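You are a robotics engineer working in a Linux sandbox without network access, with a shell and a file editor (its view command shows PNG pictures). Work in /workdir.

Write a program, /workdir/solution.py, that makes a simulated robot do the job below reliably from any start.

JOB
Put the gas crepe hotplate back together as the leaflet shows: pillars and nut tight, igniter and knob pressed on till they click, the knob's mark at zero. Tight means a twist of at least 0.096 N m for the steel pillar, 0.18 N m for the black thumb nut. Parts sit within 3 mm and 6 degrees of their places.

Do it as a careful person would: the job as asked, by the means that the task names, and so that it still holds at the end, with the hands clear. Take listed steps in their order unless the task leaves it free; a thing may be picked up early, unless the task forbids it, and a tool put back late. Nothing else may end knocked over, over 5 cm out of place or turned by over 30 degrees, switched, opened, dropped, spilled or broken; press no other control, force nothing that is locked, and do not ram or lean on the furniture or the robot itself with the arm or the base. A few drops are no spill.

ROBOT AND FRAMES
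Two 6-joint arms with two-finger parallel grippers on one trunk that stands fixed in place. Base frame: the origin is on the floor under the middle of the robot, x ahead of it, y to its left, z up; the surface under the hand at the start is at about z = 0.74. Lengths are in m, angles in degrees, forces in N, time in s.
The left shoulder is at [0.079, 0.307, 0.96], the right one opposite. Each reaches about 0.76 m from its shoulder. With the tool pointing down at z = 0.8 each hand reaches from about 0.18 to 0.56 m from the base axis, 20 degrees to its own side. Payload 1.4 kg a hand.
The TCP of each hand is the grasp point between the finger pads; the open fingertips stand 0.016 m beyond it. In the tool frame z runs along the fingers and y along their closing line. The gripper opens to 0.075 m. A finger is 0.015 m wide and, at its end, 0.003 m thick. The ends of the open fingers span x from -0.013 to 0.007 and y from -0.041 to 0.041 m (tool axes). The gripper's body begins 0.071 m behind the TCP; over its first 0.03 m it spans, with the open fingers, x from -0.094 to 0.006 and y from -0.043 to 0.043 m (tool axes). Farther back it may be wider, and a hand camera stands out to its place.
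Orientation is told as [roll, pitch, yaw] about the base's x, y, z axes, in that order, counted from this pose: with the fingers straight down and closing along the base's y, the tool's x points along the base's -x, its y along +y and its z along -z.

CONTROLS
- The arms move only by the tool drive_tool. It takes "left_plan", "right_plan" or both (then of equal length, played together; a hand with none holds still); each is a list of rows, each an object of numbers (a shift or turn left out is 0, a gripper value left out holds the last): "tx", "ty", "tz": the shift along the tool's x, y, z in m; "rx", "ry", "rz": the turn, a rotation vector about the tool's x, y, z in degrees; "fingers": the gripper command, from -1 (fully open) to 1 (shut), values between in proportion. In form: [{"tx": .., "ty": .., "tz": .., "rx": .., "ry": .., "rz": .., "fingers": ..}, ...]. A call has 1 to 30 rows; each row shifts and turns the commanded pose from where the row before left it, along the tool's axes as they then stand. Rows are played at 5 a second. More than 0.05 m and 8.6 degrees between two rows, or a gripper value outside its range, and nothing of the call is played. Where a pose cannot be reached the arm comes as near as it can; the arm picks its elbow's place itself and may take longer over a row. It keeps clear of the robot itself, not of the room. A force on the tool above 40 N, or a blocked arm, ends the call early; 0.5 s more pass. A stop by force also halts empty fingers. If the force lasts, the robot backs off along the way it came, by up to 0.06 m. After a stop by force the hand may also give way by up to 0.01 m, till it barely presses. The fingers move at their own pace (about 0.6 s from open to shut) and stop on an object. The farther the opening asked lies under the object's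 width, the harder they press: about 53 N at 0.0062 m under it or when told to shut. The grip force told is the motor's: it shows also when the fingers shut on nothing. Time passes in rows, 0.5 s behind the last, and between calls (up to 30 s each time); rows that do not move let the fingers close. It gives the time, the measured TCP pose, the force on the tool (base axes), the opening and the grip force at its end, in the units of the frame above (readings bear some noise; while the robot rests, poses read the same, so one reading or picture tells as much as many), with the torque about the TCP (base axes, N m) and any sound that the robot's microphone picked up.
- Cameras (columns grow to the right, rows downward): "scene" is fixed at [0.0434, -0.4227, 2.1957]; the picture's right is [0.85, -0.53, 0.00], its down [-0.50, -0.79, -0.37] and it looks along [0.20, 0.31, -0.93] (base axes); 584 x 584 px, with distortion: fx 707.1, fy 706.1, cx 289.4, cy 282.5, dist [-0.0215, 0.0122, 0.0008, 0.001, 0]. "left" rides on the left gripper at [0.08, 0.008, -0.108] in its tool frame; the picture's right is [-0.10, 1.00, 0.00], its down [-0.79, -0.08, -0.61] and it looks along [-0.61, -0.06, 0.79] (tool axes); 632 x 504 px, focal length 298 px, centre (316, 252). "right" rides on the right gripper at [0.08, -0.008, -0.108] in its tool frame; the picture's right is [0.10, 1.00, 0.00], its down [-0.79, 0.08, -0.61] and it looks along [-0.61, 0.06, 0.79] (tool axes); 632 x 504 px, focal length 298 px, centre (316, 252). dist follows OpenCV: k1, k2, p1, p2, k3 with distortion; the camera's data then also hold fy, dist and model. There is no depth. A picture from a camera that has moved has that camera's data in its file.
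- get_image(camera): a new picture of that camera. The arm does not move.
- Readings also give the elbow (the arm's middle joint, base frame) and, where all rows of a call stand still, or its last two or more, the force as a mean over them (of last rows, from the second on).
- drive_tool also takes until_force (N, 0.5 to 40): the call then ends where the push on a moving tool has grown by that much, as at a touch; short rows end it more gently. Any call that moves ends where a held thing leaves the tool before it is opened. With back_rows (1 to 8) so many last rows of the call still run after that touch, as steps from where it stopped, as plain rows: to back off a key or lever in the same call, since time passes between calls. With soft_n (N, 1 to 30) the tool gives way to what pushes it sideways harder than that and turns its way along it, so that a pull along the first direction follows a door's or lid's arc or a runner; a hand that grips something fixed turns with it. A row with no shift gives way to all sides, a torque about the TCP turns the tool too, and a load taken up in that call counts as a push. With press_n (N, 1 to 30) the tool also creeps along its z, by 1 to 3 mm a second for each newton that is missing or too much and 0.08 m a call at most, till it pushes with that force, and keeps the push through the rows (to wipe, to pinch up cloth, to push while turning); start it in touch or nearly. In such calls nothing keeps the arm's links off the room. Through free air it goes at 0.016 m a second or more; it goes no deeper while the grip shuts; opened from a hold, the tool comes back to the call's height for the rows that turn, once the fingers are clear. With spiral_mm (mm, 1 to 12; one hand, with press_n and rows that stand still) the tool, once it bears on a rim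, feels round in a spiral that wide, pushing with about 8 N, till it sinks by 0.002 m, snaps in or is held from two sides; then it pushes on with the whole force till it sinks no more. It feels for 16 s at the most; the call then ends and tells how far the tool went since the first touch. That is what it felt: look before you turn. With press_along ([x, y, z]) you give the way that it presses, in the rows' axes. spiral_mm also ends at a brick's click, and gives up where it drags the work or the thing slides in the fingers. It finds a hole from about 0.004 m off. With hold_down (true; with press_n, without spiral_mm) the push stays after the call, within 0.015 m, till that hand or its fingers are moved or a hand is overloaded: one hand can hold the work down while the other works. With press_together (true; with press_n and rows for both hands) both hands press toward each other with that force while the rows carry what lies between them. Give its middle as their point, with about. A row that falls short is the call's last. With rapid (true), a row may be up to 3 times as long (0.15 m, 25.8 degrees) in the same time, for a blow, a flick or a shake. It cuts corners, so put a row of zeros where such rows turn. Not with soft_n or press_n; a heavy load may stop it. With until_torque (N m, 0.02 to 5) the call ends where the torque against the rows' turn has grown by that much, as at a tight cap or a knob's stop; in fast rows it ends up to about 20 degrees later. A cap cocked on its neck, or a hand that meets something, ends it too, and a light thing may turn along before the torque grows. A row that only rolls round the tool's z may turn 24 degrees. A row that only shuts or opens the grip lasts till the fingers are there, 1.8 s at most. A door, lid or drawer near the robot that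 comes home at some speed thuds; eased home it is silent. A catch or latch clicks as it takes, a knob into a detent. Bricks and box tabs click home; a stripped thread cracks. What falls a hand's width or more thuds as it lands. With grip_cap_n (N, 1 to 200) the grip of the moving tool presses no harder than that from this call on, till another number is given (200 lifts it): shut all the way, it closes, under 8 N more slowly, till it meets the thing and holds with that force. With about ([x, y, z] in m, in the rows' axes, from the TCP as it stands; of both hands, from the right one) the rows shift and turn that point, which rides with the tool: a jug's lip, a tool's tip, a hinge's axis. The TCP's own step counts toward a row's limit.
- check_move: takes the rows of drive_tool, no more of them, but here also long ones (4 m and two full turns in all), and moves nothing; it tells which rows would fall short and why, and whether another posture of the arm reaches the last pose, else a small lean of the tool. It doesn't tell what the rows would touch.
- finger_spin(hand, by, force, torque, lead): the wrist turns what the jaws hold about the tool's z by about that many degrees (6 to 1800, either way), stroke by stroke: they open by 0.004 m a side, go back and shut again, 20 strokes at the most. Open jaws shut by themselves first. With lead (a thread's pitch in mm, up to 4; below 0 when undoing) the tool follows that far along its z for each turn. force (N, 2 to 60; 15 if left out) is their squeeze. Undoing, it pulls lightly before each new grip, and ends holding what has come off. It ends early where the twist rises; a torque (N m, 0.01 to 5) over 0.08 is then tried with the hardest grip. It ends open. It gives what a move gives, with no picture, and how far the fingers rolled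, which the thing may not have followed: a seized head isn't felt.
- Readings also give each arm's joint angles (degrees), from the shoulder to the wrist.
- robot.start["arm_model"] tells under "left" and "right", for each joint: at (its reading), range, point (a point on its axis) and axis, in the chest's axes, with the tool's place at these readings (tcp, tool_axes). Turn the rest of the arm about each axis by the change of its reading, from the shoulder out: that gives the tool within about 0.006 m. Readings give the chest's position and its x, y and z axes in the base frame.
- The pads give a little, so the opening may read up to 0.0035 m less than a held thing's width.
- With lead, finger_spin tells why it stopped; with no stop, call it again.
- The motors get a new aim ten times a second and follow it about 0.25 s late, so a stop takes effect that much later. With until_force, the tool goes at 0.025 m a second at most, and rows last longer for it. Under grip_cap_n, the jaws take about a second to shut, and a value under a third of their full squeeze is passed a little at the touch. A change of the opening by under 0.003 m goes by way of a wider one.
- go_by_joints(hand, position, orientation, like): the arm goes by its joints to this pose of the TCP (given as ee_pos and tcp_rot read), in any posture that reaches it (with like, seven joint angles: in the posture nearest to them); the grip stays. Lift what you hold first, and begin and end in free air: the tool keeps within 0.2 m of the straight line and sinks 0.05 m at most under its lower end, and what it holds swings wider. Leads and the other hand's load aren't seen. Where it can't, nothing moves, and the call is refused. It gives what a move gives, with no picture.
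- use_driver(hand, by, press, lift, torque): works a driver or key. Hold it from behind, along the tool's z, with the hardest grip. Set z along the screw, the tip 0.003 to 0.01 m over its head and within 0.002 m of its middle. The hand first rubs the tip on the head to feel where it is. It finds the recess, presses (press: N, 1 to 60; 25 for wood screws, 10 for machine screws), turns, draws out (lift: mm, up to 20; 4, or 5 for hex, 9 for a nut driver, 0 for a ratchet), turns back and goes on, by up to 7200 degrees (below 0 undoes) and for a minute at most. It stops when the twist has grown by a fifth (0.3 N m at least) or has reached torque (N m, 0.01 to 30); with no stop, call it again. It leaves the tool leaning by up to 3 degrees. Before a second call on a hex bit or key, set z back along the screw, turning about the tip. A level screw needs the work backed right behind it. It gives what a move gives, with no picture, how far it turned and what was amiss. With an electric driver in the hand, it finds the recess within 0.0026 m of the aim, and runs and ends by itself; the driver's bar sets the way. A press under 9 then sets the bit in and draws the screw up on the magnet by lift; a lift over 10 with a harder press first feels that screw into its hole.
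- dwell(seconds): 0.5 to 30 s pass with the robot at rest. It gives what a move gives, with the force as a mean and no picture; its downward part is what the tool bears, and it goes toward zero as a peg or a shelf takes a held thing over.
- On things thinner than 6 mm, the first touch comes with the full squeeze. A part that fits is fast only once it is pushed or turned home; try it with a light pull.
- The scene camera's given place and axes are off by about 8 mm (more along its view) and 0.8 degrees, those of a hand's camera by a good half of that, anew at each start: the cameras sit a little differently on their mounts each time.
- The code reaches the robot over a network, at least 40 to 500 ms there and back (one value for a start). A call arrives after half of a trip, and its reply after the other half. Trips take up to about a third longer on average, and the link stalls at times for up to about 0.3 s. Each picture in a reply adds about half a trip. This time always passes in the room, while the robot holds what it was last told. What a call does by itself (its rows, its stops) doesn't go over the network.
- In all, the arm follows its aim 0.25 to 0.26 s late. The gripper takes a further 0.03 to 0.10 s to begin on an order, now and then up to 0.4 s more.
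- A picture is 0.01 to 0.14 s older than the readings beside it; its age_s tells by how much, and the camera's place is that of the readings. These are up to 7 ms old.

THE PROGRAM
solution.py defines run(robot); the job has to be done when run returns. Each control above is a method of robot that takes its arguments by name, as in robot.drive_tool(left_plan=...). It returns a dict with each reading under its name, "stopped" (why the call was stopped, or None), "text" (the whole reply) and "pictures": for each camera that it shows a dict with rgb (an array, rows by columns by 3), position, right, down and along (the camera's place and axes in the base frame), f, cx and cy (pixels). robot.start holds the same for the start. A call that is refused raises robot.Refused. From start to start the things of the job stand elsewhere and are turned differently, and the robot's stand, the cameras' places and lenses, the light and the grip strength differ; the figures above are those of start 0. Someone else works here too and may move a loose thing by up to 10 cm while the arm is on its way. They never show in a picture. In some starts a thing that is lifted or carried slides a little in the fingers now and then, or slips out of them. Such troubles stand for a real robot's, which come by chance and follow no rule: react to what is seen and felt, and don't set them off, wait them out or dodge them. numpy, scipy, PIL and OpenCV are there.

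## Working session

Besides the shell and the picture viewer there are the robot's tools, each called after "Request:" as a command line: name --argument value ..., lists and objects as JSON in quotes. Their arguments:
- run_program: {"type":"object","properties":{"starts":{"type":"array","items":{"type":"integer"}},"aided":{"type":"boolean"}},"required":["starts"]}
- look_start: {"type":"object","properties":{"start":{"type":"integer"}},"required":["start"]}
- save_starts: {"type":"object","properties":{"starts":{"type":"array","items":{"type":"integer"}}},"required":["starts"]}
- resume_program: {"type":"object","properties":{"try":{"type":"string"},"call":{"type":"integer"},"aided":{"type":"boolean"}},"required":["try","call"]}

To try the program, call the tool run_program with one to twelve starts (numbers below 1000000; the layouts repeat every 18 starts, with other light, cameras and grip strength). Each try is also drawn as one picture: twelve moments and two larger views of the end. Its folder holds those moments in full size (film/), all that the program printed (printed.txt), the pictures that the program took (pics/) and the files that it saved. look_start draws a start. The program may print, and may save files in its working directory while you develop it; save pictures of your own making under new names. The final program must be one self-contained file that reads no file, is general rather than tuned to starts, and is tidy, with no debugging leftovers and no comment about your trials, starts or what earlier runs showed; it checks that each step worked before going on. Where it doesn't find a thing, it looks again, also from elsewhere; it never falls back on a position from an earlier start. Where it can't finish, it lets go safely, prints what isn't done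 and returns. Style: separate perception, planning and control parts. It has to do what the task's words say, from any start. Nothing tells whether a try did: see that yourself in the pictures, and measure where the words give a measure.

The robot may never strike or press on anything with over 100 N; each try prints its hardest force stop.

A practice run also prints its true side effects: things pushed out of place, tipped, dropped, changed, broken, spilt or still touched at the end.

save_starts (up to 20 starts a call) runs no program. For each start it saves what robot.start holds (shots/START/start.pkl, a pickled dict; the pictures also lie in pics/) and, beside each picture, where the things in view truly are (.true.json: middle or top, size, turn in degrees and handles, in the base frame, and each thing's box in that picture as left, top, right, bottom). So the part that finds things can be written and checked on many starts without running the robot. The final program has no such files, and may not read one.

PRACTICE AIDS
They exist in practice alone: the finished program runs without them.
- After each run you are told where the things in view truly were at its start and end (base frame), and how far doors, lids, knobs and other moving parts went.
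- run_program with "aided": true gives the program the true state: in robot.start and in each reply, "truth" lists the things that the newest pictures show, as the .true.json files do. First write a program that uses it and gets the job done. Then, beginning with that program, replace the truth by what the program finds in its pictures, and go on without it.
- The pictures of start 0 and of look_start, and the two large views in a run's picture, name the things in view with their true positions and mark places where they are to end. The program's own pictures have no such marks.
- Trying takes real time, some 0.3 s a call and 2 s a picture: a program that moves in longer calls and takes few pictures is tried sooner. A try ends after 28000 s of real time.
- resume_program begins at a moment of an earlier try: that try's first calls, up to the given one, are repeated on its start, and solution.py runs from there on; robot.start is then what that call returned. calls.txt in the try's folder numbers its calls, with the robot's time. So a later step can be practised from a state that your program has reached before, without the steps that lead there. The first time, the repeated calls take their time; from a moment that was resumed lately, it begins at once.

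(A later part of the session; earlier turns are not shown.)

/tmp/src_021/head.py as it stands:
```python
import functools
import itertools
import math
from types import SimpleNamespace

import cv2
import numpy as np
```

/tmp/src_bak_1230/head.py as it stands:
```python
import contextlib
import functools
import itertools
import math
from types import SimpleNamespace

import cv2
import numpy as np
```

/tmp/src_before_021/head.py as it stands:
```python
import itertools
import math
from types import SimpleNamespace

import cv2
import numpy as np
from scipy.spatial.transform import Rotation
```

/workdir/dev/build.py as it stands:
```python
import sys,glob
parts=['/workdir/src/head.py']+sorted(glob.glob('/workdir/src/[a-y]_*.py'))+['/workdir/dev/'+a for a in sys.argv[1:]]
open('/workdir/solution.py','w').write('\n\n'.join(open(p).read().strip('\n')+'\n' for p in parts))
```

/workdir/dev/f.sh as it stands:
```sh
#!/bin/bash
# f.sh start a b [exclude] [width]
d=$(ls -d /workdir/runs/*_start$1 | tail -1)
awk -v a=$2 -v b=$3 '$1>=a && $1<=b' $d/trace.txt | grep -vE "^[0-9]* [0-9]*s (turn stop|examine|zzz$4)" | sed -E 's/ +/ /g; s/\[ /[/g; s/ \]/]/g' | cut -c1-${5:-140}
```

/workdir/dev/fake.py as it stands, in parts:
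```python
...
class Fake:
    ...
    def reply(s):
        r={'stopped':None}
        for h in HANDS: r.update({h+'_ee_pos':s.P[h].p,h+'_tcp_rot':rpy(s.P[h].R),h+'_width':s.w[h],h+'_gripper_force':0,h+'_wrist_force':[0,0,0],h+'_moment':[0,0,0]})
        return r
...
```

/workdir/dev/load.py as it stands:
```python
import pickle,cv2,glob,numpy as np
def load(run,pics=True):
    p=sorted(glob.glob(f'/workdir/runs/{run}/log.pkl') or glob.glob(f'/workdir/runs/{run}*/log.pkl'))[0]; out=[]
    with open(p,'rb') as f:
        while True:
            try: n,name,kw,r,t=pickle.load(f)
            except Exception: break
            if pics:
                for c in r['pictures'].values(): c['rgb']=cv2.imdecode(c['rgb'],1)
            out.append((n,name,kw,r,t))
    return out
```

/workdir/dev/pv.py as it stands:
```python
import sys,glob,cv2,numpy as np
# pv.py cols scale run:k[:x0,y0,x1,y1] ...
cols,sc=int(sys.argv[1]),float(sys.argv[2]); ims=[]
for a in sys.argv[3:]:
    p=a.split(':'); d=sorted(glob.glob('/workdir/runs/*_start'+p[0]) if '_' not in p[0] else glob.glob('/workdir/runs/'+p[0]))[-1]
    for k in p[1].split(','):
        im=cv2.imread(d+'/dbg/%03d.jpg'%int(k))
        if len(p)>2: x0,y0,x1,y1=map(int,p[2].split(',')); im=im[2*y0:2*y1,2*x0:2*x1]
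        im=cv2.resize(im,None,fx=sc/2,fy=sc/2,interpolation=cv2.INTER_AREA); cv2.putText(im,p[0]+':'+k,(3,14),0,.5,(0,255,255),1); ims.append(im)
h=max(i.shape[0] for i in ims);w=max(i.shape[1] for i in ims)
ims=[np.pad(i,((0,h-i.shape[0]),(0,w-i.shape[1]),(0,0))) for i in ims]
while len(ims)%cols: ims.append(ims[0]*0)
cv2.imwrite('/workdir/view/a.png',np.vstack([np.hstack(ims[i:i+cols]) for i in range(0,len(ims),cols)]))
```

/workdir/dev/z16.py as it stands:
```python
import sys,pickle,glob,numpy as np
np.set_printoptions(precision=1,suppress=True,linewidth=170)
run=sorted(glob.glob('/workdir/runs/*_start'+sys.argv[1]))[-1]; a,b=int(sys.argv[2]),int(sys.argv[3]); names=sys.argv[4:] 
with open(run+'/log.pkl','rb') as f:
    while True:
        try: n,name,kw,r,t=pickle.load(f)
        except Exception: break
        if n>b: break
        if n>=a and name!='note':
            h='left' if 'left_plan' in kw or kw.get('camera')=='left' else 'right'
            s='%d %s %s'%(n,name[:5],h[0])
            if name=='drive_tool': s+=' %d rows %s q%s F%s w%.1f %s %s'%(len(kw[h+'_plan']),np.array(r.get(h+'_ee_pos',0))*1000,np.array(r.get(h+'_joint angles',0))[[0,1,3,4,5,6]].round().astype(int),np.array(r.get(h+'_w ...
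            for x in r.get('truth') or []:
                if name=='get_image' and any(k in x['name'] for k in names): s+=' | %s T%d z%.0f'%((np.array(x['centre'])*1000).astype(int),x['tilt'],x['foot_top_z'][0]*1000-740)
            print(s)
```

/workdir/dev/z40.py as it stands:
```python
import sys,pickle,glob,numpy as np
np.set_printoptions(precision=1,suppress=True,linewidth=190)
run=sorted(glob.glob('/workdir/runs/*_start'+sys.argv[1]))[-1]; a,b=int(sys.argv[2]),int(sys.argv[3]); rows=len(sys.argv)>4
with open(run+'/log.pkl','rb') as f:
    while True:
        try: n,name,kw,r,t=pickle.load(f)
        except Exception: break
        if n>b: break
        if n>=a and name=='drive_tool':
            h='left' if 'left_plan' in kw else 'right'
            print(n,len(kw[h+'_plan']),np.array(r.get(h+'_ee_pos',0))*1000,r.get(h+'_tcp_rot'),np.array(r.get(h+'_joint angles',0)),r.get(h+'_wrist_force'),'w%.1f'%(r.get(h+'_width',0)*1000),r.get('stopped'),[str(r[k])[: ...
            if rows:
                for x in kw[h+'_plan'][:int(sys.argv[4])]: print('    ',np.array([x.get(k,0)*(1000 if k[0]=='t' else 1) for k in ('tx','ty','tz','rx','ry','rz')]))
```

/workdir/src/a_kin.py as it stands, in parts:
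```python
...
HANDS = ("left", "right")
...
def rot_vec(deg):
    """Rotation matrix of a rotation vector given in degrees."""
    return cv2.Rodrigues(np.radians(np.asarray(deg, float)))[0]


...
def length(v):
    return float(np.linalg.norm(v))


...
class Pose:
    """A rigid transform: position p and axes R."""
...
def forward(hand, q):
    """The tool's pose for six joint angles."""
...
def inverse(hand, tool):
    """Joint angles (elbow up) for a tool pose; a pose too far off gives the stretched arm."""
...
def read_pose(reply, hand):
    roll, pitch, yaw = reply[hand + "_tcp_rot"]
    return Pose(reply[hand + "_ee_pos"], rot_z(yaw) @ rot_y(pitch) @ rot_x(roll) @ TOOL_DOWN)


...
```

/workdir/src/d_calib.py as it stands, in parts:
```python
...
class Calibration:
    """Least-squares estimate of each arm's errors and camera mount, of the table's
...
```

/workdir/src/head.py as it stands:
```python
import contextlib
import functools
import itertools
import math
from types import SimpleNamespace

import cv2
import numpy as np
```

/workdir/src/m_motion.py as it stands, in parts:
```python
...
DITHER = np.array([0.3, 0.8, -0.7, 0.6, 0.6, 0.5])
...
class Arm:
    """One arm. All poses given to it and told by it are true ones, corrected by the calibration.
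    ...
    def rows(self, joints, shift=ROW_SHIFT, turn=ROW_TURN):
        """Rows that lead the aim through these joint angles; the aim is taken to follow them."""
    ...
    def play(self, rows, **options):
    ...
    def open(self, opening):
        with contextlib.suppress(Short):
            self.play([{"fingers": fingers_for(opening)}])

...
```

View /workdir/view/a.png

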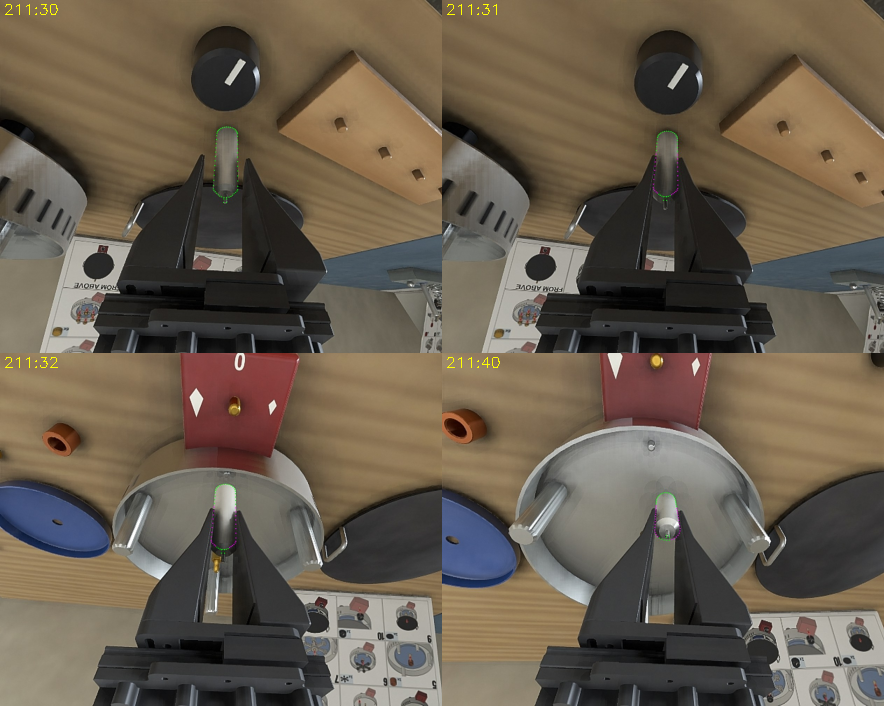

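```bash
cd /workdir/dev; cat common.py | head -30; cat > z42.py <<'E'
from common import *
import glob,pickle
np.set_printoptions(precision=1,suppress=True,linewidth=190)
cmd=None
with open(glob.glob('/workdir/runs/024_start211')[0]+'/log.pkl','rb') as f:
    while True:
        n,name,kw,r,t=pickle.load(f)
        if n>387: break
        if name!='drive_tool' or 'right_plan' not in kw: continue
        if n==378: cmd=read_pose(r,'right'); continue
        if cmd is None: continue
        for k,x in enumerate(kw['right_plan']):
            cmd=cmd@Pose([x.get(a,0) for a in('tx','ty','tz')],rot_vec(np.array([x.get(a,0) for a in('rx','ry','rz')],float)))
            if n in(383,386): print('   ',k,inverse('right',cmd),cmd.p*1000)
        print(n,inverse('right',cmd),inverse('right',read_pose(r,'right')),np.array(r['right_joint angles']))
import collections
c=collections.Counter()
for p in sorted(glob.glob('/workdir/shots/*/start.pkl')):
    s=pickle.load(open(p,'rb')); c[str(s['arm_model']['right']['range'])]+=1
print(c)
E
python3 z42.py
```

```text
import sys,glob
for _f in ['head.py']+sorted(x.split('/')[-1] for x in glob.glob('/workdir/src/[a-y]_*.py')):
    exec(compile(open('/workdir/src/'+_f).read(),'/workdir/src/'+_f,'exec'))
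from load import load
np.set_printoptions(precision=4,suppress=True,linewidth=170)
def views(run):
    V=[];w={'left':.075,'right':.075}
    for n,name,kw,r,t in load(run):
        for h in HANDS: w[h]=r.get(h+'_width',w[h])
        if name!='get_image' or kw['camera']=='scene': continue
        h=kw['camera']; v=View(r['pictures'][h],h,w[h]); v.n=n; v.truth=r.get('truth'); V.append(v)
    return V
def draw(v,items,s=2,box=None):
    im=cv2.resize(v.rgb.astype(np.uint8),None,fx=s,fy=s,interpolation=cv2.INTER_CUBIC)
    for uv,col in items:
        for u in np.reshape(uv,(-1,2)):
            if np.abs(u).max()<3000: cv2.circle(im,tuple(np.rint(((u+.5)*s-.5)*8).astype(int)),8,col,-1,cv2.LINE_AA,3)
    if box is not None: im=im[int(box[1]*s):int(box[3]*s),int(box[0]*s):int(box[2]*s)]
    return im
def tile(ims,cols,path='/workdir/view/a.png'):
    h=max(i.shape[0] for i in ims);w=max(i.shape[1] for i in ims)
    ims=[np.pad(i,((0,h-i.shape[0]),(0,w-i.shape[1]),(0,0))) for i in ims]
    while len(ims)%cols: ims.append(ims[0]*0)
    cv2.imwrite(path,np.vstack([np.hstack(ims[i:i+cols]) for i in range(0,len(ims),cols)])[...,::-1])
def ortho_img(v,pose,x0,x1,y0,y1,z,res=.00025):
    """top view: rows = +x downward, cols = +y"""
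    X,Y=np.meshgrid(np.arange(x0,x1,res),np.arange(y0,y1,res),indexing='ij')
    return cv2.remap(v.rgb,np.float32(v.project(pose.apply(np.stack([X,Y,0*X+z],-1)))),None,1)
def plot(curves,xr,yr,size=200):
    im=np.full((size,size,3),255,np.uint8); f=lambda x,y:np.c_[(np.array(x)-xr[0])/(xr[1]-xr[0])*size,(yr[1]-np.array(y))/(yr[1]-yr[0])*size].astype(np.int32)
380 [-15.3  64.1  52.3  67.1  94.8 -43.2] [-15.4  64.   52.3  66.8  94.8 -43.3] [-15.4  63.9   0.   52.3  66.8  94.8 -43.3]
382 [-15.3  62.   49.2  71.9  94.9 -43.2] [-15.3  62.4  49.5  71.4  94.9 -43.2] [-15.3  62.4   0.   49.5  71.3  94.8 -43.2]
    0 [-15.2  61.4  45.9  75.9  94.9 -43.1] [ 490.3 -463.1  835.6]
    1 [-15.2  61.2  40.8  81.2  94.9 -43.1] [ 490.3 -463.   859.6]
    2 [-15.2  61.7  34.4  87.1  94.9 -43.1] [ 489.4 -462.4  883.6]
    3 [-15.1  58.7  34.8  87.1  94.9 -42.9] [ 491.9 -461.8  905.6]
    4 [-14.9  55.8  34.7  87.1  94.9 -42.8] [ 494.7 -461.1  928. ]
    5 [-14.9  55.8  34.7  87.1  94.9 -42.8] [ 494.7 -461.1  928. ]
    6 [-11.9  55.8  34.7  87.1  94.  -37.7] [ 501.2 -432.3  927.1]
    7 [ -8.9  55.8  34.7  87.1  93.1 -32.6] [ 506.2 -403.   926.3]
    8 [ -5.9  55.8  34.7  87.1  92.2 -27.4] [ 509.6 -373.5  925.6]
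    9 [ -3.   55.8  34.7  87.2  91.3 -22.3] [ 511.5 -343.7  925.1]
    10 [  0.   55.8  34.7  87.2  90.4 -17.2] [ 511.8 -313.8  924.7]
    11 [  3.   55.8  34.7  87.2  89.5 -12.1] [ 510.6 -283.9  924.5]
    12 [ 6.  55.8 34.7 87.2 88.6 -7. ] [ 507.8 -254.1  924.5]
    13 [ 9.  55.8 34.7 87.2 87.6 -1.9] [ 503.5 -224.4  924.7]
    14 [12.  55.8 34.7 87.2 86.7  3.2] [ 497.6 -195.   925.1]
    15 [15.  55.8 34.7 87.2 85.8  8.3] [ 490.2 -166.   925.6]
    16 [17.9 55.8 34.6 87.2 84.9 13.4] [ 481.3 -137.4  926.3]
    17 [20.9 55.8 34.6 87.2 84.  18.6] [ 470.9 -109.4  927.2]
    18 [23.9 55.8 34.6 87.2 83.1 23.7] [459.2 -82.1 928.3]
    19 [23.9 55.8 34.6 87.2 83.1 23.7] [459.2 -82.1 928.3]
    20 [24.  58.8 34.1 87.2 83.1 23.8] [458.4 -81.5 907.4]
    21 [24.1 61.4 34.3 87.2 83.1 23.8] [454.7 -82.4 887.2]
    22 [24.1 64.  34.4 86.6 83.1 23.9] [453.  -82.6 866.8]
    23 [24.4 64.5 34.  87.2 83.7 24.4] [451.  -82.4 864.9]
    24 [23.9 63.5 34.8 86.1 82.5 23.4] [454.8 -82.8 868.6]
    25 [24.4 64.4 34.1 87.1 83.5 24.3] [451.5 -82.4 865.3]
    26 [23.9 63.6 34.7 86.2 82.7 23.6] [454.4 -82.7 868.2]
    27 [24.3 64.3 34.2 87.  83.4 24.2] [451.9 -82.5 865.7]
    28 [24.  63.7 34.6 86.3 82.8 23.7] [454.  -82.7 867.7]
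    29 [24.2 64.2 34.3 86.8 83.3 24.1] [452.3 -82.5 866.1]
383 [24.2 64.2 34.3 86.8 83.3 24.1] [24.  63.5 35.5 77.6 83.3 23.8] [24.  63.6  0.  35.4 77.7 83.3 23.7]
384 [24.1 64.  34.4 86.6 83.1 23.9] [24.  63.8 34.2 77.7 83.1 23.7] [24.  63.7  0.  34.4 77.6 83.1 23.8]
    0 [24.1 64.  36.5 88.8 82.8 23.7] [437.8 -89.  862.7]
    1 [24.1 64.2 38.4 91.1 82.6 23.6] [422.8 -95.3 859.8]
    2 [24.4 64.5 38.4 91.5 83.2 24.1] [420.5 -95.2 858. ]
    3 [23.8 63.9 38.4 90.7 82.1 23.2] [424.8 -95.3 861.3]
    4 [24.3 64.4 38.4 91.4 83.1 24. ] [421.  -95.2 858.4]
    5 [23.9 64.  38.4 90.8 82.3 23.3] [424.3 -95.3 861. ]
    6 [24.3 64.3 38.4 91.3 82.9 23.9] [421.5 -95.2 858.8]
    7 [23.9 64.  38.4 90.9 82.4 23.4] [423.8 -95.3 860.6]
    8 [24.2 64.3 38.4 91.2 82.8 23.8] [421.9 -95.2 859.1]
    9 [24.  64.1 38.4 91.  82.5 23.5] [423.3 -95.3 860.2]
    10 [24.1 64.2 38.4 91.1 82.6 23.6] [422.8 -95.3 859.8]
386 [24.1 64.2 38.4 91.1 82.6 23.6] [23.9 63.2 39.8 79.7 82.8 23.6] [23.9 63.1  0.  40.1 79.5 82.8 23.6]
387 [-15.4  56.1  55.8  77.9 101.4 -53.1] [24.  62.1 41.3 79.6 82.9 23.6] [24.  62.1  0.  41.3 79.6 82.9 23.6]
Counter({'[[-148.0, 173.0], [-88.0, 118.0], [0.0, 0.0], [2.0, 175.0], [-88.0, 88.0], [2.0, 178.0], [-118.0, 118.0]]': 20})
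```

```bash
cd /workdir/dev; cat > exG.py <<'E'
np.set_printoptions(precision=1,suppress=True,linewidth=200)
def dbg(*a,**k): pass
def run(robot):
    cal=Calibration()
    for hand in HANDS:
        arm=Arm(robot,hand,cal); home=arm.q.copy()
        for base in ([10,50,35,0,83,24],[10,50,35,0,90,-40],[0,20,80,0,90,0]):
            out=[]
            for q3 in (70,78,82,85,87,70):
                q=np.array(base,float); q[3]=q3
                if forward(hand,q).p[2]<0.9: out.append('low'); continue
                try:
                    d=DITHER
                    arm.play(arm.rows([q]+[q+d*s*(-1)**k for k,s in enumerate((1,.7,.4,.2))]+[q])+[{}])
                except Setback as s: out.append(str(s))
                out.append('%.1f (%.2f)'%(arm.q[3]-q3,length(arm.reply[hand+'_moment'])))
            print(hand,base,*out)
        arm.play(arm.rows([home]))
E
python3 build.py exG.py
```

```text
(no output)
```

Request:
run_program --starts '[211,202,203]' --aided true

```text
start 211: the program ran to its end; ended at 89 s after 38 calls; force stops 0; side effects: none; picture: runs/025_start211/film.png
truly, at the start (base frame, m): hotplate body middle [0.532, -0.088, 0.787], turned -89.0 degrees; blue drip shield middle [0.61, -0.331, 0.749], turned -86.0 degrees; copper sleeve middle [0.466, -0.254, 0.75], turned 33.0 degrees; star burner middle [0.68, -0.549, 0.751], turned -112.0 degrees; brass flame cap middle [0.327, -0.043, 0.748], turned 86.0 degrees; brass flame cap middle [0.341, -0.309, 0.748], turned -78.0 degrees; brass flame cap middle [0.419, -0.321, 0.748], turned -76.0 degrees; brass flame cap middle [0.417, -0.498, 0.748], turned 127.0 degrees; brass flame cap middle [0.494, -0.351, 0.748], turned -91.0 degrees; brass flame cap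 middle [0.311, -0.116, 0.748], turned -147.0 degrees; baking plate middle [0.581, 0.198, 0.762], turned -95.0 degrees; steel pillar middle [0.429, 0.381, 0.774], turned -40.0 degrees; steel pillar middle [0.356, 0.247, 0.786], turned -94.0 degrees; steel pillar middle [0.4, 0.205, 0.774], turned -165.0 degrees; white igniter middle [0.41, 0.127, 0.769], turned 167.0 degrees; black thumb nut middle [0.78, -0.16, 0.748], turned -25.0 degrees
truly, at the end (base frame, m): hotplate body middle [0.532, -0.088, 0.787], turned -89.0 degrees; blue drip shield middle [0.61, -0.331, 0.749], turned -86.0 degrees; copper sleeve middle [0.466, -0.254, 0.75], turned 33.0 degrees; star burner middle [0.68, -0.549, 0.751], turned -112.0 degrees; brass flame cap middle [0.327, -0.043, 0.748], turned 86.0 degrees; brass flame cap middle [0.341, -0.309, 0.748], turned -78.0 degrees; brass flame cap middle [0.419, -0.321, 0.748], turned -76.0 degrees; brass flame cap middle [0.417, -0.498, 0.748], turned 127.0 degrees; brass flame cap middle [0.494, -0.351, 0.748], turned -91.0 degrees; brass flame cap middle [0.311, -0.116, 0.748], turned -147.0 degrees; baking plate middle [0.581, 0.198, 0.762], turned -95.0 degrees; steel pillar middle [0.429, 0.381, 0.774], turned -40.0 degrees; steel pillar middle [0.356, 0.247, 0.786], turned -94.0 degrees; steel pillar middle [0.4, 0.205, 0.774], turned -165.0 degrees; white igniter middle [0.41, 0.127, 0.769], turned 167.0 degrees; black thumb nut middle [0.78, -0.16, 0.748], turned -25.0 degrees
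left [10, 50, 35, 0, 83, 24] -0.2 (0.04) 0.6 (0.06) -0.2 (0.02) 0.3 (0.04) 0.3 (0.04) 0.2 (0.02)
left [10, 50, 35, 0, 90, -40] 0.8 (0.01) 0.5 (0.01) -0.3 (0.02) 0.1 (0.06) -0.1 (0.03) 0.3 (0.04)
left [0, 20, 80, 0, 90, 0] -0.0 (0.02) 0.2 (0.05) 0.1 (0.03) 0.2 (0.08) -0.0 (0.03) 0.1 (0.04)
right [10, 50, 35, 0, 83, 24] -0.1 (0.03) 0.1 (0.04) -3.0 (0.34) -5.8 (0.51) -7.1 (0.56) 1.2 (0.04)
right [10, 50, 35, 0, 90, -40] -0.2 (0.04) 0.4 (0.05) -2.8 (0.27) -6.0 (0.58) -7.4 (0.64) 0.3 (0.04)
right [0, 20, 80, 0, 90, 0] 0.2 (0.02) 0.1 (0.05) 0.0 (0.04) -0.0 (0.03) -1.5 (0.15) 0.4 (0.05)

start 202: the program ran to its end; ended at 91 s after 38 calls; force stops 0; side effects: none; picture: runs/025_start202/film.png
truly, at the start (base frame, m): hotplate body middle [0.475, -0.025, 0.787], turned -90.0 degrees; blue drip shield middle [0.545, -0.26, 0.749], turned -90.0 degrees; copper sleeve middle [0.642, -0.504, 0.75], turned -8.0 degrees; star burner middle [0.393, -0.474, 0.751], turned -117.0 degrees; brass flame cap middle [0.394, -0.348, 0.748], turned -107.0 degrees; brass flame cap middle [0.263, 0.042, 0.748], turned 84.0 degrees; brass flame cap middle [0.375, -0.197, 0.748], turned 2.0 degrees; brass flame cap middle [0.755, -0.172, 0.748], turned -24.0 degrees; brass flame cap middle [0.684, -0.074, 0.748], turned 76.0 degrees; brass flame cap middle [0.331, -0.272, 0.748], turned 27.0 degrees; baking plate middle [0.514, 0.296, 0.762], turned -81.0 degrees; steel pillar middle [0.32, 0.436, 0.774], turned -28.0 degrees; steel pillar middle [0.319, 0.337, 0.786], turned -8.0 degrees; steel pillar middle [0.274, 0.304, 0.774], turned -73.0 degrees; white igniter middle [0.321, 0.175, 0.769], turned 75.0 degrees; black thumb nut middle [0.607, -0.404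, 0.748], turned -17.0 degrees
truly, at the end (base frame, m): hotplate body middle [0.475, -0.025, 0.787], turned -90.0 degrees; blue drip shield middle [0.545, -0.26, 0.749], turned -90.0 degrees; copper sleeve middle [0.642, -0.504, 0.75], turned -8.0 degrees; star burner middle [0.393, -0.474, 0.751], turned -117.0 degrees; brass flame cap middle [0.394, -0.348, 0.748], turned -107.0 degrees; brass flame cap middle [0.263, 0.042, 0.748], turned 84.0 degrees; brass flame cap middle [0.375, -0.197, 0.748], turned 2.0 degrees; brass flame cap middle [0.755, -0.172, 0.748], turned -24.0 degrees; brass flame cap middle [0.684, -0.074, 0.748], turned 76.0 degrees; brass flame cap middle [0.331, -0.272, 0.748], turned 27.0 degrees; baking plate middle [0.514, 0.296, 0.762], turned -81.0 degrees; steel pillar middle [0.32, 0.436, 0.774], turned -28.0 degrees; steel pillar middle [0.319, 0.337, 0.786], turned -8.0 degrees; steel pillar middle [0.274, 0.304, 0.774], turned -73.0 degrees; white igniter middle [0.321, 0.175, 0.769], turned 75.0 degrees; black thumb nut middle [0.607, -0.404, 0.748], turned -17.0 degrees
left [10, 50, 35, 0, 83, 24] 0.3 (0.02) -0.1 (0.04) -3.1 (0.20) -5.8 (0.47) -7.7 (0.70) 0.9 (0.03)
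left [10, 50, 35, 0, 90, -40] 0.5 (0.02) 0.3 (0.04) -3.5 (0.31) -5.7 (0.41) -7.7 (0.62) 0.6 (0.05)
left [0, 20, 80, 0, 90, 0] -0.1 (0.05) -0.1 (0.02) 0.5 (0.02) 0.0 (0.05) -1.6 (0.15) 0.2 (0.02)
right [10, 50, 35, 0, 83, 24] 0.8 (0.02) -0.1 (0.05) 0.9 (0.14) 0.8 (0.08) -0.2 (0.03) 0.6 (0.02)
right [10, 50, 35, 0, 90, -40] -0.5 (0.06) -0.1 (0.02) 0.3 (0.06) -0.2 (0.08) -0.3 (0.09) 0.2 (0.04)
right [0, 20, 80, 0, 90, 0] -0.0 (0.02) -0.3 (0.03) -0.1 (0.02) 0.0 (0.04) -0.2 (0.04) 0.2 (0.04)

start 203: the program ran to its end; ended at 86 s after 38 calls; force stops 0; side effects: none; picture: runs/025_start203/film.png
truly, at the start (base frame, m): hotplate body middle [0.385, 0.135, 0.787], turned -91.0 degrees; blue drip shield middle [0.472, -0.145, 0.749], turned -91.0 degrees; copper sleeve middle [0.258, -0.132, 0.75], turned -68.0 degrees; star burner middle [0.3, -0.245, 0.751], turned -78.0 degrees; brass flame cap middle [0.174, 0.287, 0.748], turned 87.0 degrees; brass flame cap middle [0.317, -0.052, 0.748], turned -103.0 degrees; brass flame cap middle [0.231, -0.07, 0.748], turned 90.0 degrees; brass flame cap middle [0.587, -0.026, 0.748], turned 171.0 degrees; brass flame cap middle [0.627, -0.28, 0.748], turned -103.0 degrees; baking plate middle [0.415, 0.465, 0.762], turned -92.0 degrees; steel pillar middle [0.163, 0.553, 0.774], turned 150.0 degrees; steel pillar middle [0.181, 0.476, 0.774], turned 82.0 degrees; steel pillar middle [0.264, 0.452, 0.774], turned -4.0 degrees; white igniter middle [0.19, 0.339, 0.769], turned -179.0 degrees; black thumb nut middle [0.451, -0.293, 0.748], turned -99.0 degrees; gas knob middle [0.266, 0.299, 0.751], turned 176.0 degrees
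truly, at the end (base frame, m): hotplate body middle [0.385, 0.135, 0.787], turned -91.0 degrees; blue drip shield middle [0.472, -0.145, 0.749], turned -91.0 degrees; copper sleeve middle [0.258, -0.132, 0.75], turned -68.0 degrees; star burner middle [0.3, -0.245, 0.751], turned -78.0 degrees; brass flame cap middle [0.174, 0.287, 0.748], turned 87.0 degrees; brass flame cap middle [0.317, -0.052, 0.748], turned -103.0 degrees; brass flame cap middle [0.231, -0.07, 0.748], turned 90.0 degrees; brass flame cap middle [0.587, -0.026, 0.748], turned 171.0 degrees; brass flame cap middle [0.627, -0.28, 0.748], turned -103.0 degrees; baking plate middle [0.415, 0.465, 0.762], turned -92.0 degrees; steel pillar middle [0.163, 0.553, 0.774], turned 150.0 degrees; steel pillar middle [0.181, 0.476, 0.774], turned 82.0 degrees; steel pillar middle [0.264, 0.452, 0.774], turned -4.0 degrees; white igniter middle [0.19, 0.339, 0.769], turned -179.0 degrees; black thumb nut middle [0.451, -0.293, 0.748], turned -99.0 degrees; gas knob middle [0.266, 0.299, 0.751], turned 176.0 degrees
left [10, 50, 35, 0, 83, 24] 0.8 (0.04) 0.7 (0.04) -0.5 (0.07) 0.4 (0.07) -1.2 (0.06) 0.8 (0.02)
left [10, 50, 35, 0, 90, -40] -0.2 (0.06) 0.1 (0.03) -0.5 (0.05) 0.2 (0.04) -1.1 (0.07) 0.7 (0.04)
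left [0, 20, 80, 0, 90, 0] -0.0 (0.08) -0.3 (0.03) 0.0 (0.03) -0.3 (0.03) -0.1 (0.01) 0.0 (0.02)
right [10, 50, 35, 0, 83, 24] -0.1 (0.04) -0.1 (0.02) -0.4 (0.03) -1.0 (0.05) -2.8 (0.27) -0.2 (0.03)
right [10, 50, 35, 0, 90, -40] 0.0 (0.07) -0.4 (0.05) 0.1 (0.04) -1.3 (0.09) -2.9 (0.20) -0.1 (0.06)
right [0, 20, 80, 0, 90, 0] 0.0 (0.05) -0.2 (0.03) -0.0 (0.04) -0.1 (0.04) 0.0 (0.03) 0.0 (0.03)
```

```bash
cd /workdir/dev; python3 z16.py 211 313 322 igniter; python3 pv.py 2 2.5 211:30,31:270,150,380,320; cat ../src/g_track.py
```

```text
# ======================================================================================
# Perception: following one part from picture to picture
# ======================================================================================

SWELL, SWELL_CHANGE, USUAL_SWELL = 0.2, 0.12, {CAP: 0.3, BURNER: -0.3}


class Track(Thing):
    """A thing with the covariance of its shift (mm) and turn (degrees), about its middle and along its own axes.

    A seventh unknown tells by how many pixels its picture is swollen, so that its size is not taken for nearness."""

    def __init__(self, kind, pose, covariance=None, swell=None):
        super().__init__(kind, pose)
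        self.covariance = np.diag([1e-4] * 6 + [SWELL ** 2]) if covariance is None else covariance
        self.swell, self.agree, self.count, self.surprise = USUAL_SWELL.get(kind, 0.05) if swell is None else swell, 0.0, 0, 0.0

    @property
    def frame(self):
        return Pose(self.middle, self.pose.R)

    @property
    def share(self):
        """How much of its outline lay on edges in the last view."""
        return self.agree / (self.count + 3)

    def at(self, pose):
        return Track(self.kind, pose, self.covariance, self.swell)

    def loosened(self, spread, pivot=None):
        """The track after a chance shift and turn, about a pivot and along its axes."""
        there = self.frame.inv() @ (pivot or Pose(self.middle))
        J = np.stack([(there @ Pose().nudged(d) @ there.inv()).minus(Pose()) / 0.01 for d in np.eye(6) * 0.01], 1) * spread
        more = np.pad(J @ J.T, (0, 1)) + np.diag([0] * 6 + [SWELL_CHANGE ** 2])
        return Track(self.kind, self.pose, self.covariance + more, self.swell)

    def fitted(self, view, others=(), reaches=(4, 3, 2), guesses=0):
        """The track after this view. For a thing that may be far off, the fit also starts from the best of so many guesses."""
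        root, frame, to_camera = np.linalg.cholesky(self.covariance), self.frame, view.camera.inv()
        from_frame, starts = frame.inv() @ self.pose, np.zeros((1, 7))

        def moved(z):
            return frame @ Pose().nudged(root[:6] @ z) @ from_frame

        def fit(start):
            sight = view, lambda eye: unhidden(self.kind.outline(eye), moved(start), eye, others), lambda z: to_camera @ moved(z)
            z, information, agree, count = fit_edges([sight], start, 0, np.ones(7), reaches, 0.9, lambda z: self.swell + root[6] @ z)
            after = Track(self.kind, moved(z), root @ np.linalg.inv(information + np.eye(7)) @ root.T, self.swell + root[6] @ z)
            after.agree, after.count, after.surprise = agree, count, length(z)
            return after

        if guesses:
            tried = np.random.default_rng(0).normal(size=(guesses, 7)) * 1.3
            eye = self.pose.inv().apply(view.camera.p)
            scores = placement_scores(view, unhidden(self.kind.outline(eye), self.pose, eye, others), [to_camera @ moved(z) for z in tried], 3)
            starts = np.r_[starts, tried[np.argsort(-scores)[:4]]]
        return max(map(fit, starts), key=lambda after: after.share - 0.01 * after.surprise ** 2)

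    def pixels_from(self, other, view):
        """How far its outline lies from that of another track in a view, at the most."""
        outline = self.kind.outline(self.pose.inv().apply(view.camera.p))
        uv, normal = edge_normals(view, outline.moved(view.camera.inv() @ self.pose))
        return np.abs(((view.project(other.pose.apply(outline.points)) - uv) * normal).sum(1)).max()

    @property
    def foot_covariance(self):
        """That of its foot's place on the level plane, in square mm."""
        lever = np.radians(np.cross(np.eye(3), -UP * self.kind.height * 500)).T
        J = self.pose.R[:2] @ np.c_[np.eye(3), lever, np.zeros(3)]
        return J @ self.covariance @ J.TTraceback (most recent call last):
  File "/workdir/dev/z16.py", line 4, in <module>
    with open(run+'/log.pkl','rb') as f:
         ~~~~^^^^^^^^^^^^^^^^^^^^^
FileNotFoundError: [Errno 2] No such file or directory: '/workdir/runs/025_start211/log.pkl'
[ WARN:0@0.013] global loadsave.cpp:275 findDecoder imread_('/workdir/runs/025_start211/dbg/030.jpg'): can't open/read file: check file path/integrity
Traceback (most recent call last):
  File "/workdir/dev/pv.py", line 8, in <module>
    if len(p)>2: x0,y0,x1,y1=map(int,p[2].split(',')); im=im[2*y0:2*y1,2*x0:2*x1]
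                                                          ~~^^^^^^^^^^^^^^^^^^^^^
TypeError: 'NoneType' object is not subscriptable
```

View /workdir/view/a.png

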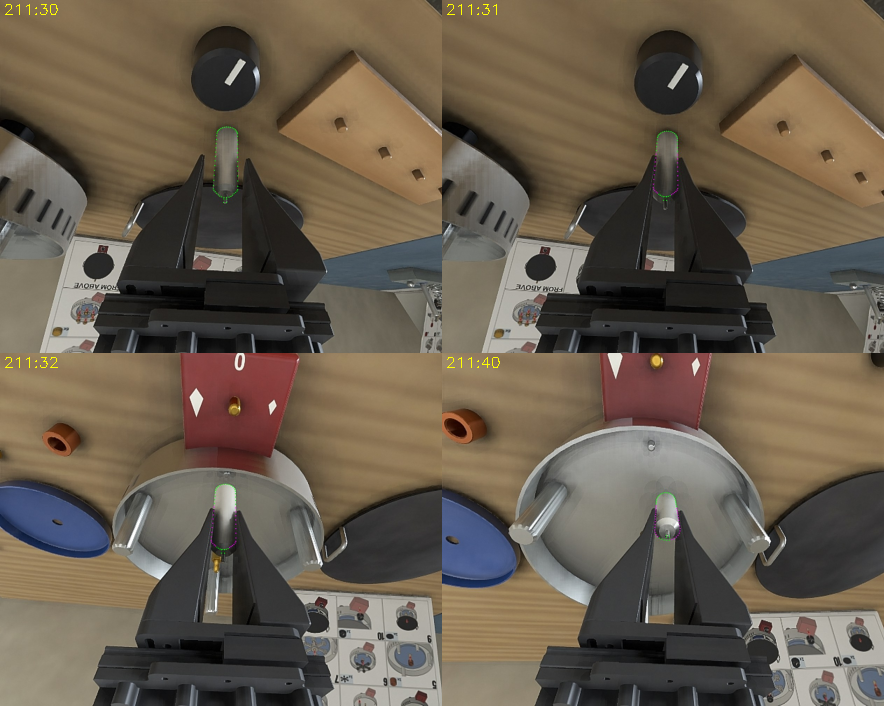

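```bash
cd /workdir/dev; sed -i "s#ls -d /workdir/runs/\*_start\$1 | tail -1)#ls /workdir/runs/*_start\$1/trace.txt | tail -1 | xargs dirname)#" f.sh; sed -i "s#sorted(glob.glob('/workdir/runs/\*_start'+sys.argv\[1\]))\[-1\]#sorted(glob.glob('/workdir/runs/*_start'+sys.argv[1]+'/log.pkl'))[-1][:-8]#" z16.py z40.py; head -7 pv.py
```

```text
import sys,glob,cv2,numpy as np
# pv.py cols scale run:k[:x0,y0,x1,y1] ...
cols,sc=int(sys.argv[1]),float(sys.argv[2]); ims=[]
for a in sys.argv[3:]:
    p=a.split(':'); d=sorted(glob.glob('/workdir/runs/*_start'+p[0]) if '_' not in p[0] else glob.glob('/workdir/runs/'+p[0]))[-1]
    for k in p[1].split(','):
        im=cv2.imread(d+'/dbg/%03d.jpg'%int(k))
```

```bash
cd /workdir/dev; sed -i "s#d=sorted(glob.glob('/workdir/runs/\*_start'+p\[0\]) if#d=sorted([x[:-4] for x in glob.glob('/workdir/runs/*_start'+p[0]+'/dbg')] if#" pv.py; python3 z16.py 211 313 322 igniter; python3 pv.py 2 3.5 211:30,31:270,160,380,310
```

```text
313 get_i r | [410 127 769] T0 z0
314 drive r 10 rows [400.1 142.6 838.4] q[52 61 44 53 97 32] F[1 1 0] w28.0  
315 get_i r | [410 127 769] T0 z0
316 drive r 14 rows [398.8 141.3 794.5] q[52 64 50 45 96 32] F[-2 -2 -1] w28.0  
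317 get_i r | [410 127 769] T0 z0
318 drive r 1 rows [399.1 140.  793.6] q[52 64 50 46 96 32] F[ 4  6 -2] w15.0  
319 get_i r | [410 125 772] T0 z2
320 drive r 4 rows [397.9 137.6 814.4] q[52 63 47 50 96 32] F[ 0  1 -2] w15.0  
321 drive r 23 rows [445.4 -80.3 866.7] q[28 36 82 47 93 28] F[2 1 1] w15.0  
322 get_i r | [451 -90 850] T6 z79
```

View /workdir/view/a.png

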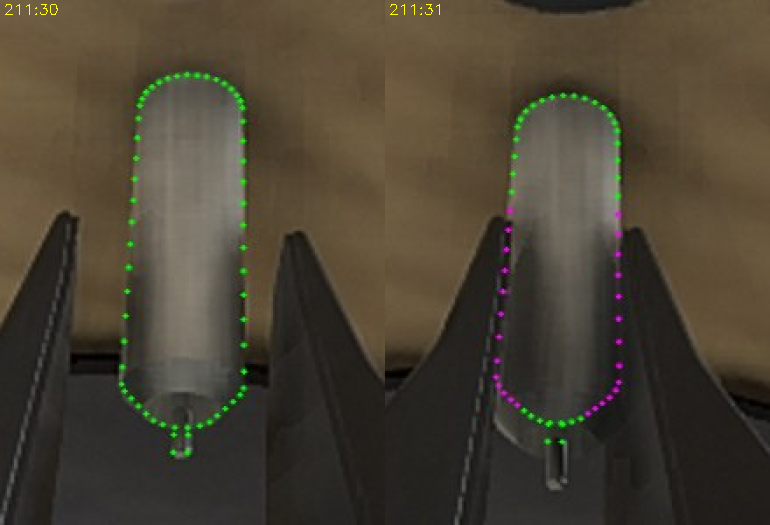

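```bash
cd /workdir/runs; for d in 02[234]_start*; do awk -v d=${d: -3} '/ == /{k=$4" "$5" "$6} /^[0-9]+ [0-9]+s grip/{g=1;next} g==1&&/in hand/{g=0; if(/SLID/){s=$0; w=1; printf "%s %s | %s\n", d,k,s}} w==1&&/sight .* drift/{w=0; sub(/.*tru/,"tru"); print "       ",$0}' $d/trace.txt; done | sed -E 's/ +/ /g; s/\[ /[/g' | cut -c1-170; echo; for d in 02[34]_start*; do awk -v d=${d: -3} '/ == /{k=$5; w=1} w==1&&/sight .* drift/{w=0; sub(/.*tru/,""); print k,$0}' $d/trace.txt; done | sed -E 's/ +/ /g; s/\[ ?//; s/\]//' | awk '{n[$1]++; z[$1]+=$4; z2[$1]+=$4*$4; t=substr($5,2)+0; if(t>=3) big[$1]=big[$1]" T"t"/z"$4} END{for(k in n) print k,n[k],z[k]/n[k],sqrt(z2[k]/n[k]),big[k]}'
```

```text
169 black thumb nut | 391 1374s in hand 0.13|0.83/20 [0.2 -0.1 4.3 -0.1 -0.8 0. ] SLID #73
 tru [-0.1 -0.1 -0.8] T1 Y28 z117 
171 black thumb nut | 373 1187s in hand 0.05|0.81/24 [-1.1 0.5 -3.5 0. -0.6 -0.1] SLID #63
 tru [0.4 0.2 -0.4] T1 Y61 z118 
176 blue drip shield | 285 994s in hand 0.41|0.61/80 [9.4 -0.1 -1.9 -0.2 -0.9 5.7] SLID #43
 tru [3.6 1.1 -0.2] T1 Y-14 z106 
176 brass flame cap | 543 1875s in hand 0.36|0.66/25 [-1.4 -0. 4.8 -0.2 0.4 0. ] SLID #105
 tru [-0.6 -0.2 1. ] T1 Y-139 z106 
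178 copper sleeve right | 318 1017s in hand 0.03|0.85/23 [0.2 0.1 4.8 -0.1 0.7 0. ] SLID #45
 tru [0.5 -1.9 0.2] T0 Y-14 z119 
178 black thumb nut | 403 1275s in hand 0.48|0.80/20 [0.7 0.3 3.2 0.1 -0.4 0. ] SLID #65
 tru [0.5 -1.1 0. ] T1 Y-45 z118 
181 blue drip shield | 250 712s in hand 0.31|0.55/63 [-6.3 -0.4 -2.3 0.9 -0.6 4.4] SLID #33
 tru [1.6 1.3 -0.8] T3 Y47 z109 
181 copper sleeve right | 289 790s in hand 0.15|0.88/22 [0.6 0. 2.6 -0.2 0.2 -0. ] SLID #40
 tru [-0. -0.3 0.3] T0 Y-111 z115 
182 steel pillar right | 161 384s in hand 0.51|0.82/25 [-2.2 -0.4 -2.2 -0.8 1.6 0.3] SLID #8
 tru [0.4 -3.5 0.2] T2 Y154 z53 
182 steel pillar left | 310 736s in hand 0.47|0.77/24 [-2.3 -0.5 6.3 -0.6 3.9 0.1] SLID #16
 tru [2.1 0.7 6.3] T2 Y-93 z60 
182 steel pillar left | 475 1058s in hand 0.46|0.68/38 [-0.5 -0.1 -3. -0.2 0.3 0. ] SLID #40
 tru [-0.5 0.2 -0.7] T1 Y-99 z68 
182 star burner right | 669 1551s in hand 0.44|0.71/216 [-1.4 0.6 -1.5 0. 0.3 -0.3] SLID #80
 tru [0.8 0.4 -0.5] T1 Y33 z118 
182 black thumb nut | 702 1622s in hand 0.31|0.90/27 [0.5 0.5 -3.2 0.2 1.1 0. ] SLID #87
 tru [-0.2 -0. 0.4] T0 Y139 z116 
182 brass flame cap | 858 2092s in hand 0.34|0.66/35 [0.8 0.1 -1.4 0. -0.2 0. ] SLID #100
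 tru [5.5 -1.9 -1.3] T1 Y142 z105 
182 brass flame cap | 956 2313s in hand 0.42|0.68/16 [-0. 0.1 1.4 0.1 -2.1 0. ] SLID #112
 tru [3.3 -2.9 -0.9] T3 Y101 z107 
183 blue drip shield | 345 929s in hand 0.33|0.57/76 [1.5 -0.4 -3.1 0.3 -0.4 -0.8] SLID #48
 tru [3. -1.1 -1. ] T3 Y34 z102 
184 brass flame cap | 483 1243s in hand 0.11|0.66/29 [0.1 0.1 4. -0. -3.2 -0. ] SLID #62
 tru [3.1 0.8 0.5] T3 Y-155 z101 
184 gas knob right | 846 2014s in hand 0.68|0.87/35 [-0.1 0.3 2.5 0.4 2. -0.1] SLID #168
 tru [0.2 -1. -1.8] T2 Y-91 z78 
185 blue drip shield | 387 1009s in hand 0.36|0.72/84 [2.9 -1.5 1.1 -0.3 -0.7 -2. ] SLID #32
 tru [0.1 -0.4 3.6] T1 Y58 z109 
186 blue drip shield | 237 716s in hand 0.29|0.62/81 [8.6 -0.6 -2.2 -0.3 -0.7 -5.4] SLID #32
 tru [2. -1.2 0.7] T3 Y-16 z108 
186 copper sleeve right | 266 786s in hand 0.45|0.83/17 [-0.4 -0.3 3. -0.2 0.8 -0. ] SLID #39
 tru [-0.5 0.4 0.7] T0 Y-173 z120 
186 gas knob left | 1084 2764s in hand 0.54|0.84/35 [0.7 0.1 -3.2 -0.2 1.5 0.2] SLID #213
 tru [-0.5 -0. -1.7] T2 Y-93 z79 
188 brass flame cap | 595 1507s in hand 0.02|0.80/31 [-2.5 0.6 -1.4 0. -1.7 -0.1] SLID #89
 tru [-0.8 0.9 0.9] T2 Y139 z105 
195 black thumb nut | 471 1167s in hand 0.24|0.77/28 [-1.4 -0.1 -5.2 -0.2 4.1 0. ] SLID #79
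 tru [-0.2 0.2 -0.2] T0 Y-173 z119 
195 gas knob left | 819 1986s in hand 0.47|0.89/35 [1.3 -0.3 -2.5 -0.3 -0.1 -0.1] SLID #167
 822 1994s sight False drift [0. 0. 0. 0. 0. 0.] part [-0.3 -0.9 39.8 0.1 -0.2 0.2] 
196 black thumb nut | 423 1013s in hand 0.28|0.64/19 [0. -0.1 4.3 -0.1 0. -0. ] SLID #63
 tru [-0.3 -0.5 0.8] T1 Y35 z119 
196 brass flame cap | 584 1450s in hand 0.25|0.67/24 [-1.7 0. 3.4 0.1 1.2 -0. ] SLID #94
 tru [-3.2 -1.2 1.7] T1 Y36 z103 
200 brass flame cap | 720 1579s in hand 0.28|0.55/31 [-2.4 0.1 -0.7 0.4 6.4 -0. ] SLID apart 2.5 rise -0.7 #78
 tru [1.1 2.5 -0.6] T5 Y137 z100 
200 brass flame cap | 773 1681s in hand 0.39|0.73/29 [-0.8 0.1 3.7 0.3 -3.4 0.1] SLID apart 2.1 rise 3.7 #97
 tru [1.2 0.5 0.1] T0 Y-147 z105 
200 baking plate left | 1521 2892s in hand 0.35|0.62/62 [9.6 -2.2 -3.4 0.1 -0.1 5.3] SLID apart 1269.0 rise -3.4 #211
 tru [15.2 -4.4 3.9] T2 Y-96 z125 
201 gas knob right | 753 1710s in hand 0.30|0.79/39 [-0.2 0.4 -3.8 0. 2.6 0. ] SLID apart 6.5 rise -3.8 #159
 757 1720s sight True drift [-0.6 0.3 0.1 -0. -0.1 -0.1] part [-1. -0.7 36.1 -0. 0.7 0.1] 
202 copper sleeve right | 357 910s in hand 0.00|0.77/23 [0.8 0.2 -3.1 0.1 1.6 0. ] SLID apart 5.9 rise -3.1 #50
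 tru [2.2 0.4 -0.9] T1 Y43 z115 
202 brass flame cap | 530 1379s in hand 0.03|0.69/33 [0.5 0.3 -1.8 0.3 -4.9 0.1] SLID apart 6.3 rise -1.8 #81
 tru [2.1 -0.1 -0.8] T2 Y12 z103 
202 brass flame cap | 630 1583s in hand 0.37|0.69/33 [1. 0.2 -1.2 0.2 -5.3 0.1] SLID apart 3.2 rise -1.2 #114
 tru [0.5 -0.8 -0.2] T1 Y-144 z110 
203 blue drip shield | 239 633s in hand 0.34|0.63/85 [10.3 0.2 -3.2 0. -1.8 -6.2] SLID apart 26.3 rise -3.2 #32
 tru [2. 3. -1.6] T2 Y59 z110 
204 blue drip shield | 247 680s in hand 0.32|0.65/89 [9.3 0.2 -3.9 0.1 -1.6 -5.6] SLID apart 25.6 rise -3.9 #32
 tru [2.8 -0.8 -2. ] T3 Y-15 z110 
205 blue drip shield | 310 895s in hand 0.31|0.62/80 [8. 0.1 -3. 0.1 -0.6 -5. ] SLID apart 22.8 rise -3.0 #48
 tru [1.5 -1.7 -1.4] T3 Y-69 z107 
205 black thumb nut | 406 1110s in hand 0.01|0.82/25 [-0.3 -0. -4. -0.2 -0.5 -0. ] SLID apart 8.4 rise -4.0 #69
 tru [0.5 0.5 -0.3] T1 Y-22 z121 
206 steel pillar left | 298 666s in hand 0.56|0.81/38 [-0. 0.6 -3.3 0.1 -0.1 -0. ] SLID apart 5.4 rise -3.3 #40
 tru [-0.4 0.3 -1.6] T1 Y136 z76 
206 blue drip shield | 1163 2450s in hand 0.36|0.58/75 [7.8 0.4 -2.6 0.5 -1.1 4.7] SLID apart 23.4 rise -2.6 #101
 tru [0.8 2.9 -0.6] T3 Y84 z101 
206 blue drip shield | 1379 2963s in hand 0.19|0.64/83 [-2.1 -0.8 -4.5 -0.5 0.1 1.5] SLID apart 21.7 rise -4.5 #119
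 tru [3.1 -0.5 -0.5] T3 Y88 z106 
206 blue drip shield | 1486 3211s in hand 0.32|0.55/77 [-4.3 0.1 -2.3 0.6 -0.8 3.1] SLID apart 29.3 rise -2.3 #128
 tru [3.4 1.7 -0.7] T5 Y101 z99 
208 brass flame cap | 423 1061s in hand 0.06|0.65/33 [0.2 -0.2 -2.6 -0. -3.1 0. ] SLID apart 6.9 rise -2.6 #61
 tru [1.1 -0.3 0.1] T4 Y33 z108 
208 brass flame cap | 543 1284s in hand 0.23|0.47/30 [0.8 -0.2 -1.7 -0.1 -3.9 0. ] SLID apart 4.4 rise -1.7 #103
 tru [1. 0.4 -0.7] T1 Y-89 z109 
209 FLIP brass flame | 76 143s in hand 0.64|0.85/18 [0.3 0.1 1.8 0.2 -1. 0. ] SLID apart 2.2 rise 1.8 #4
 tru [0.7 0.5 2. ] T1 Y128 z67 
209 blue drip shield | 289 740s in hand 0.29|0.49/86 [8.2 -0.8 -1.3 -0.6 -0.7 -5.2] SLID apart 22.4 rise -1.3 #40
 tru [1.1 0.9 -0.2] T2 Y70 z109 
209 black thumb nut | 396 956s in hand 0.35|0.89/24 [0. -0.1 -2. -0.3 -0.8 -0. ] SLID apart 3.0 rise -2.0 #62
 tru [-0.1 -0.8 -1.1] T1 Y102 z117 
211 white igniter right | 319 810s in hand 0.45|0.72/33 [5.4 0.5 -0.1 0.7 -7.4 0.3] SLID apart 4.9 rise -0.1 #31
 tru [2.5 0.2 -4.7] T6 Y147 z79 

pillar 73 0.472603 1.81157  T4/z3.3 T3/z-0.1 T3/z-0.2 T3/z-0. T172/z-8.9
flame 130 -0.312308 0.965959  T3/z-0.9 T3/z0.4 T3/z0.5 T3/z-0.7 T3/z0.2 T179/z-1.9 T180/z-0.1 T180/z1.3 T180/z-0.8 T3/z1. T3/z0.6 T3/z-0.4 T3/z-1. T3/z0.1 T5/z-0.6 T3/z0. T3/z0.5 T3/z-0.8 T3/z-0. T3/z0.1 T3/z-0.5 T4/z0.1
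plate 30 3.94667 4.40901  T4/z5.4
drip 28 -0.125 1.10211  T3/z-0.8 T3/z-1. T3/z-1. T3/z-0.6 T3/z0.7 T3/z0.4 T3/z-0.5 T3/z1. T3/z-0.8 T3/z0.8 T3/z-2. T3/z-1.4 T3/z0.2 T3/z-0.6 T3/z-0.2 T3/z-0.5 T5/z-0.7 T4/z-0. T3/z0.3
thumb 22 -0.454545 1.19049  T3/z0.1 T3/z-2.8
knob 20 -0.315 0.658407 
igniter 25 0.752 1.49479  T3/z0.1 T6/z-4.7 T10/z0.6
burner 22 0.0772727 0.691178 
sleeve 21 0.461905 0.972234 
```

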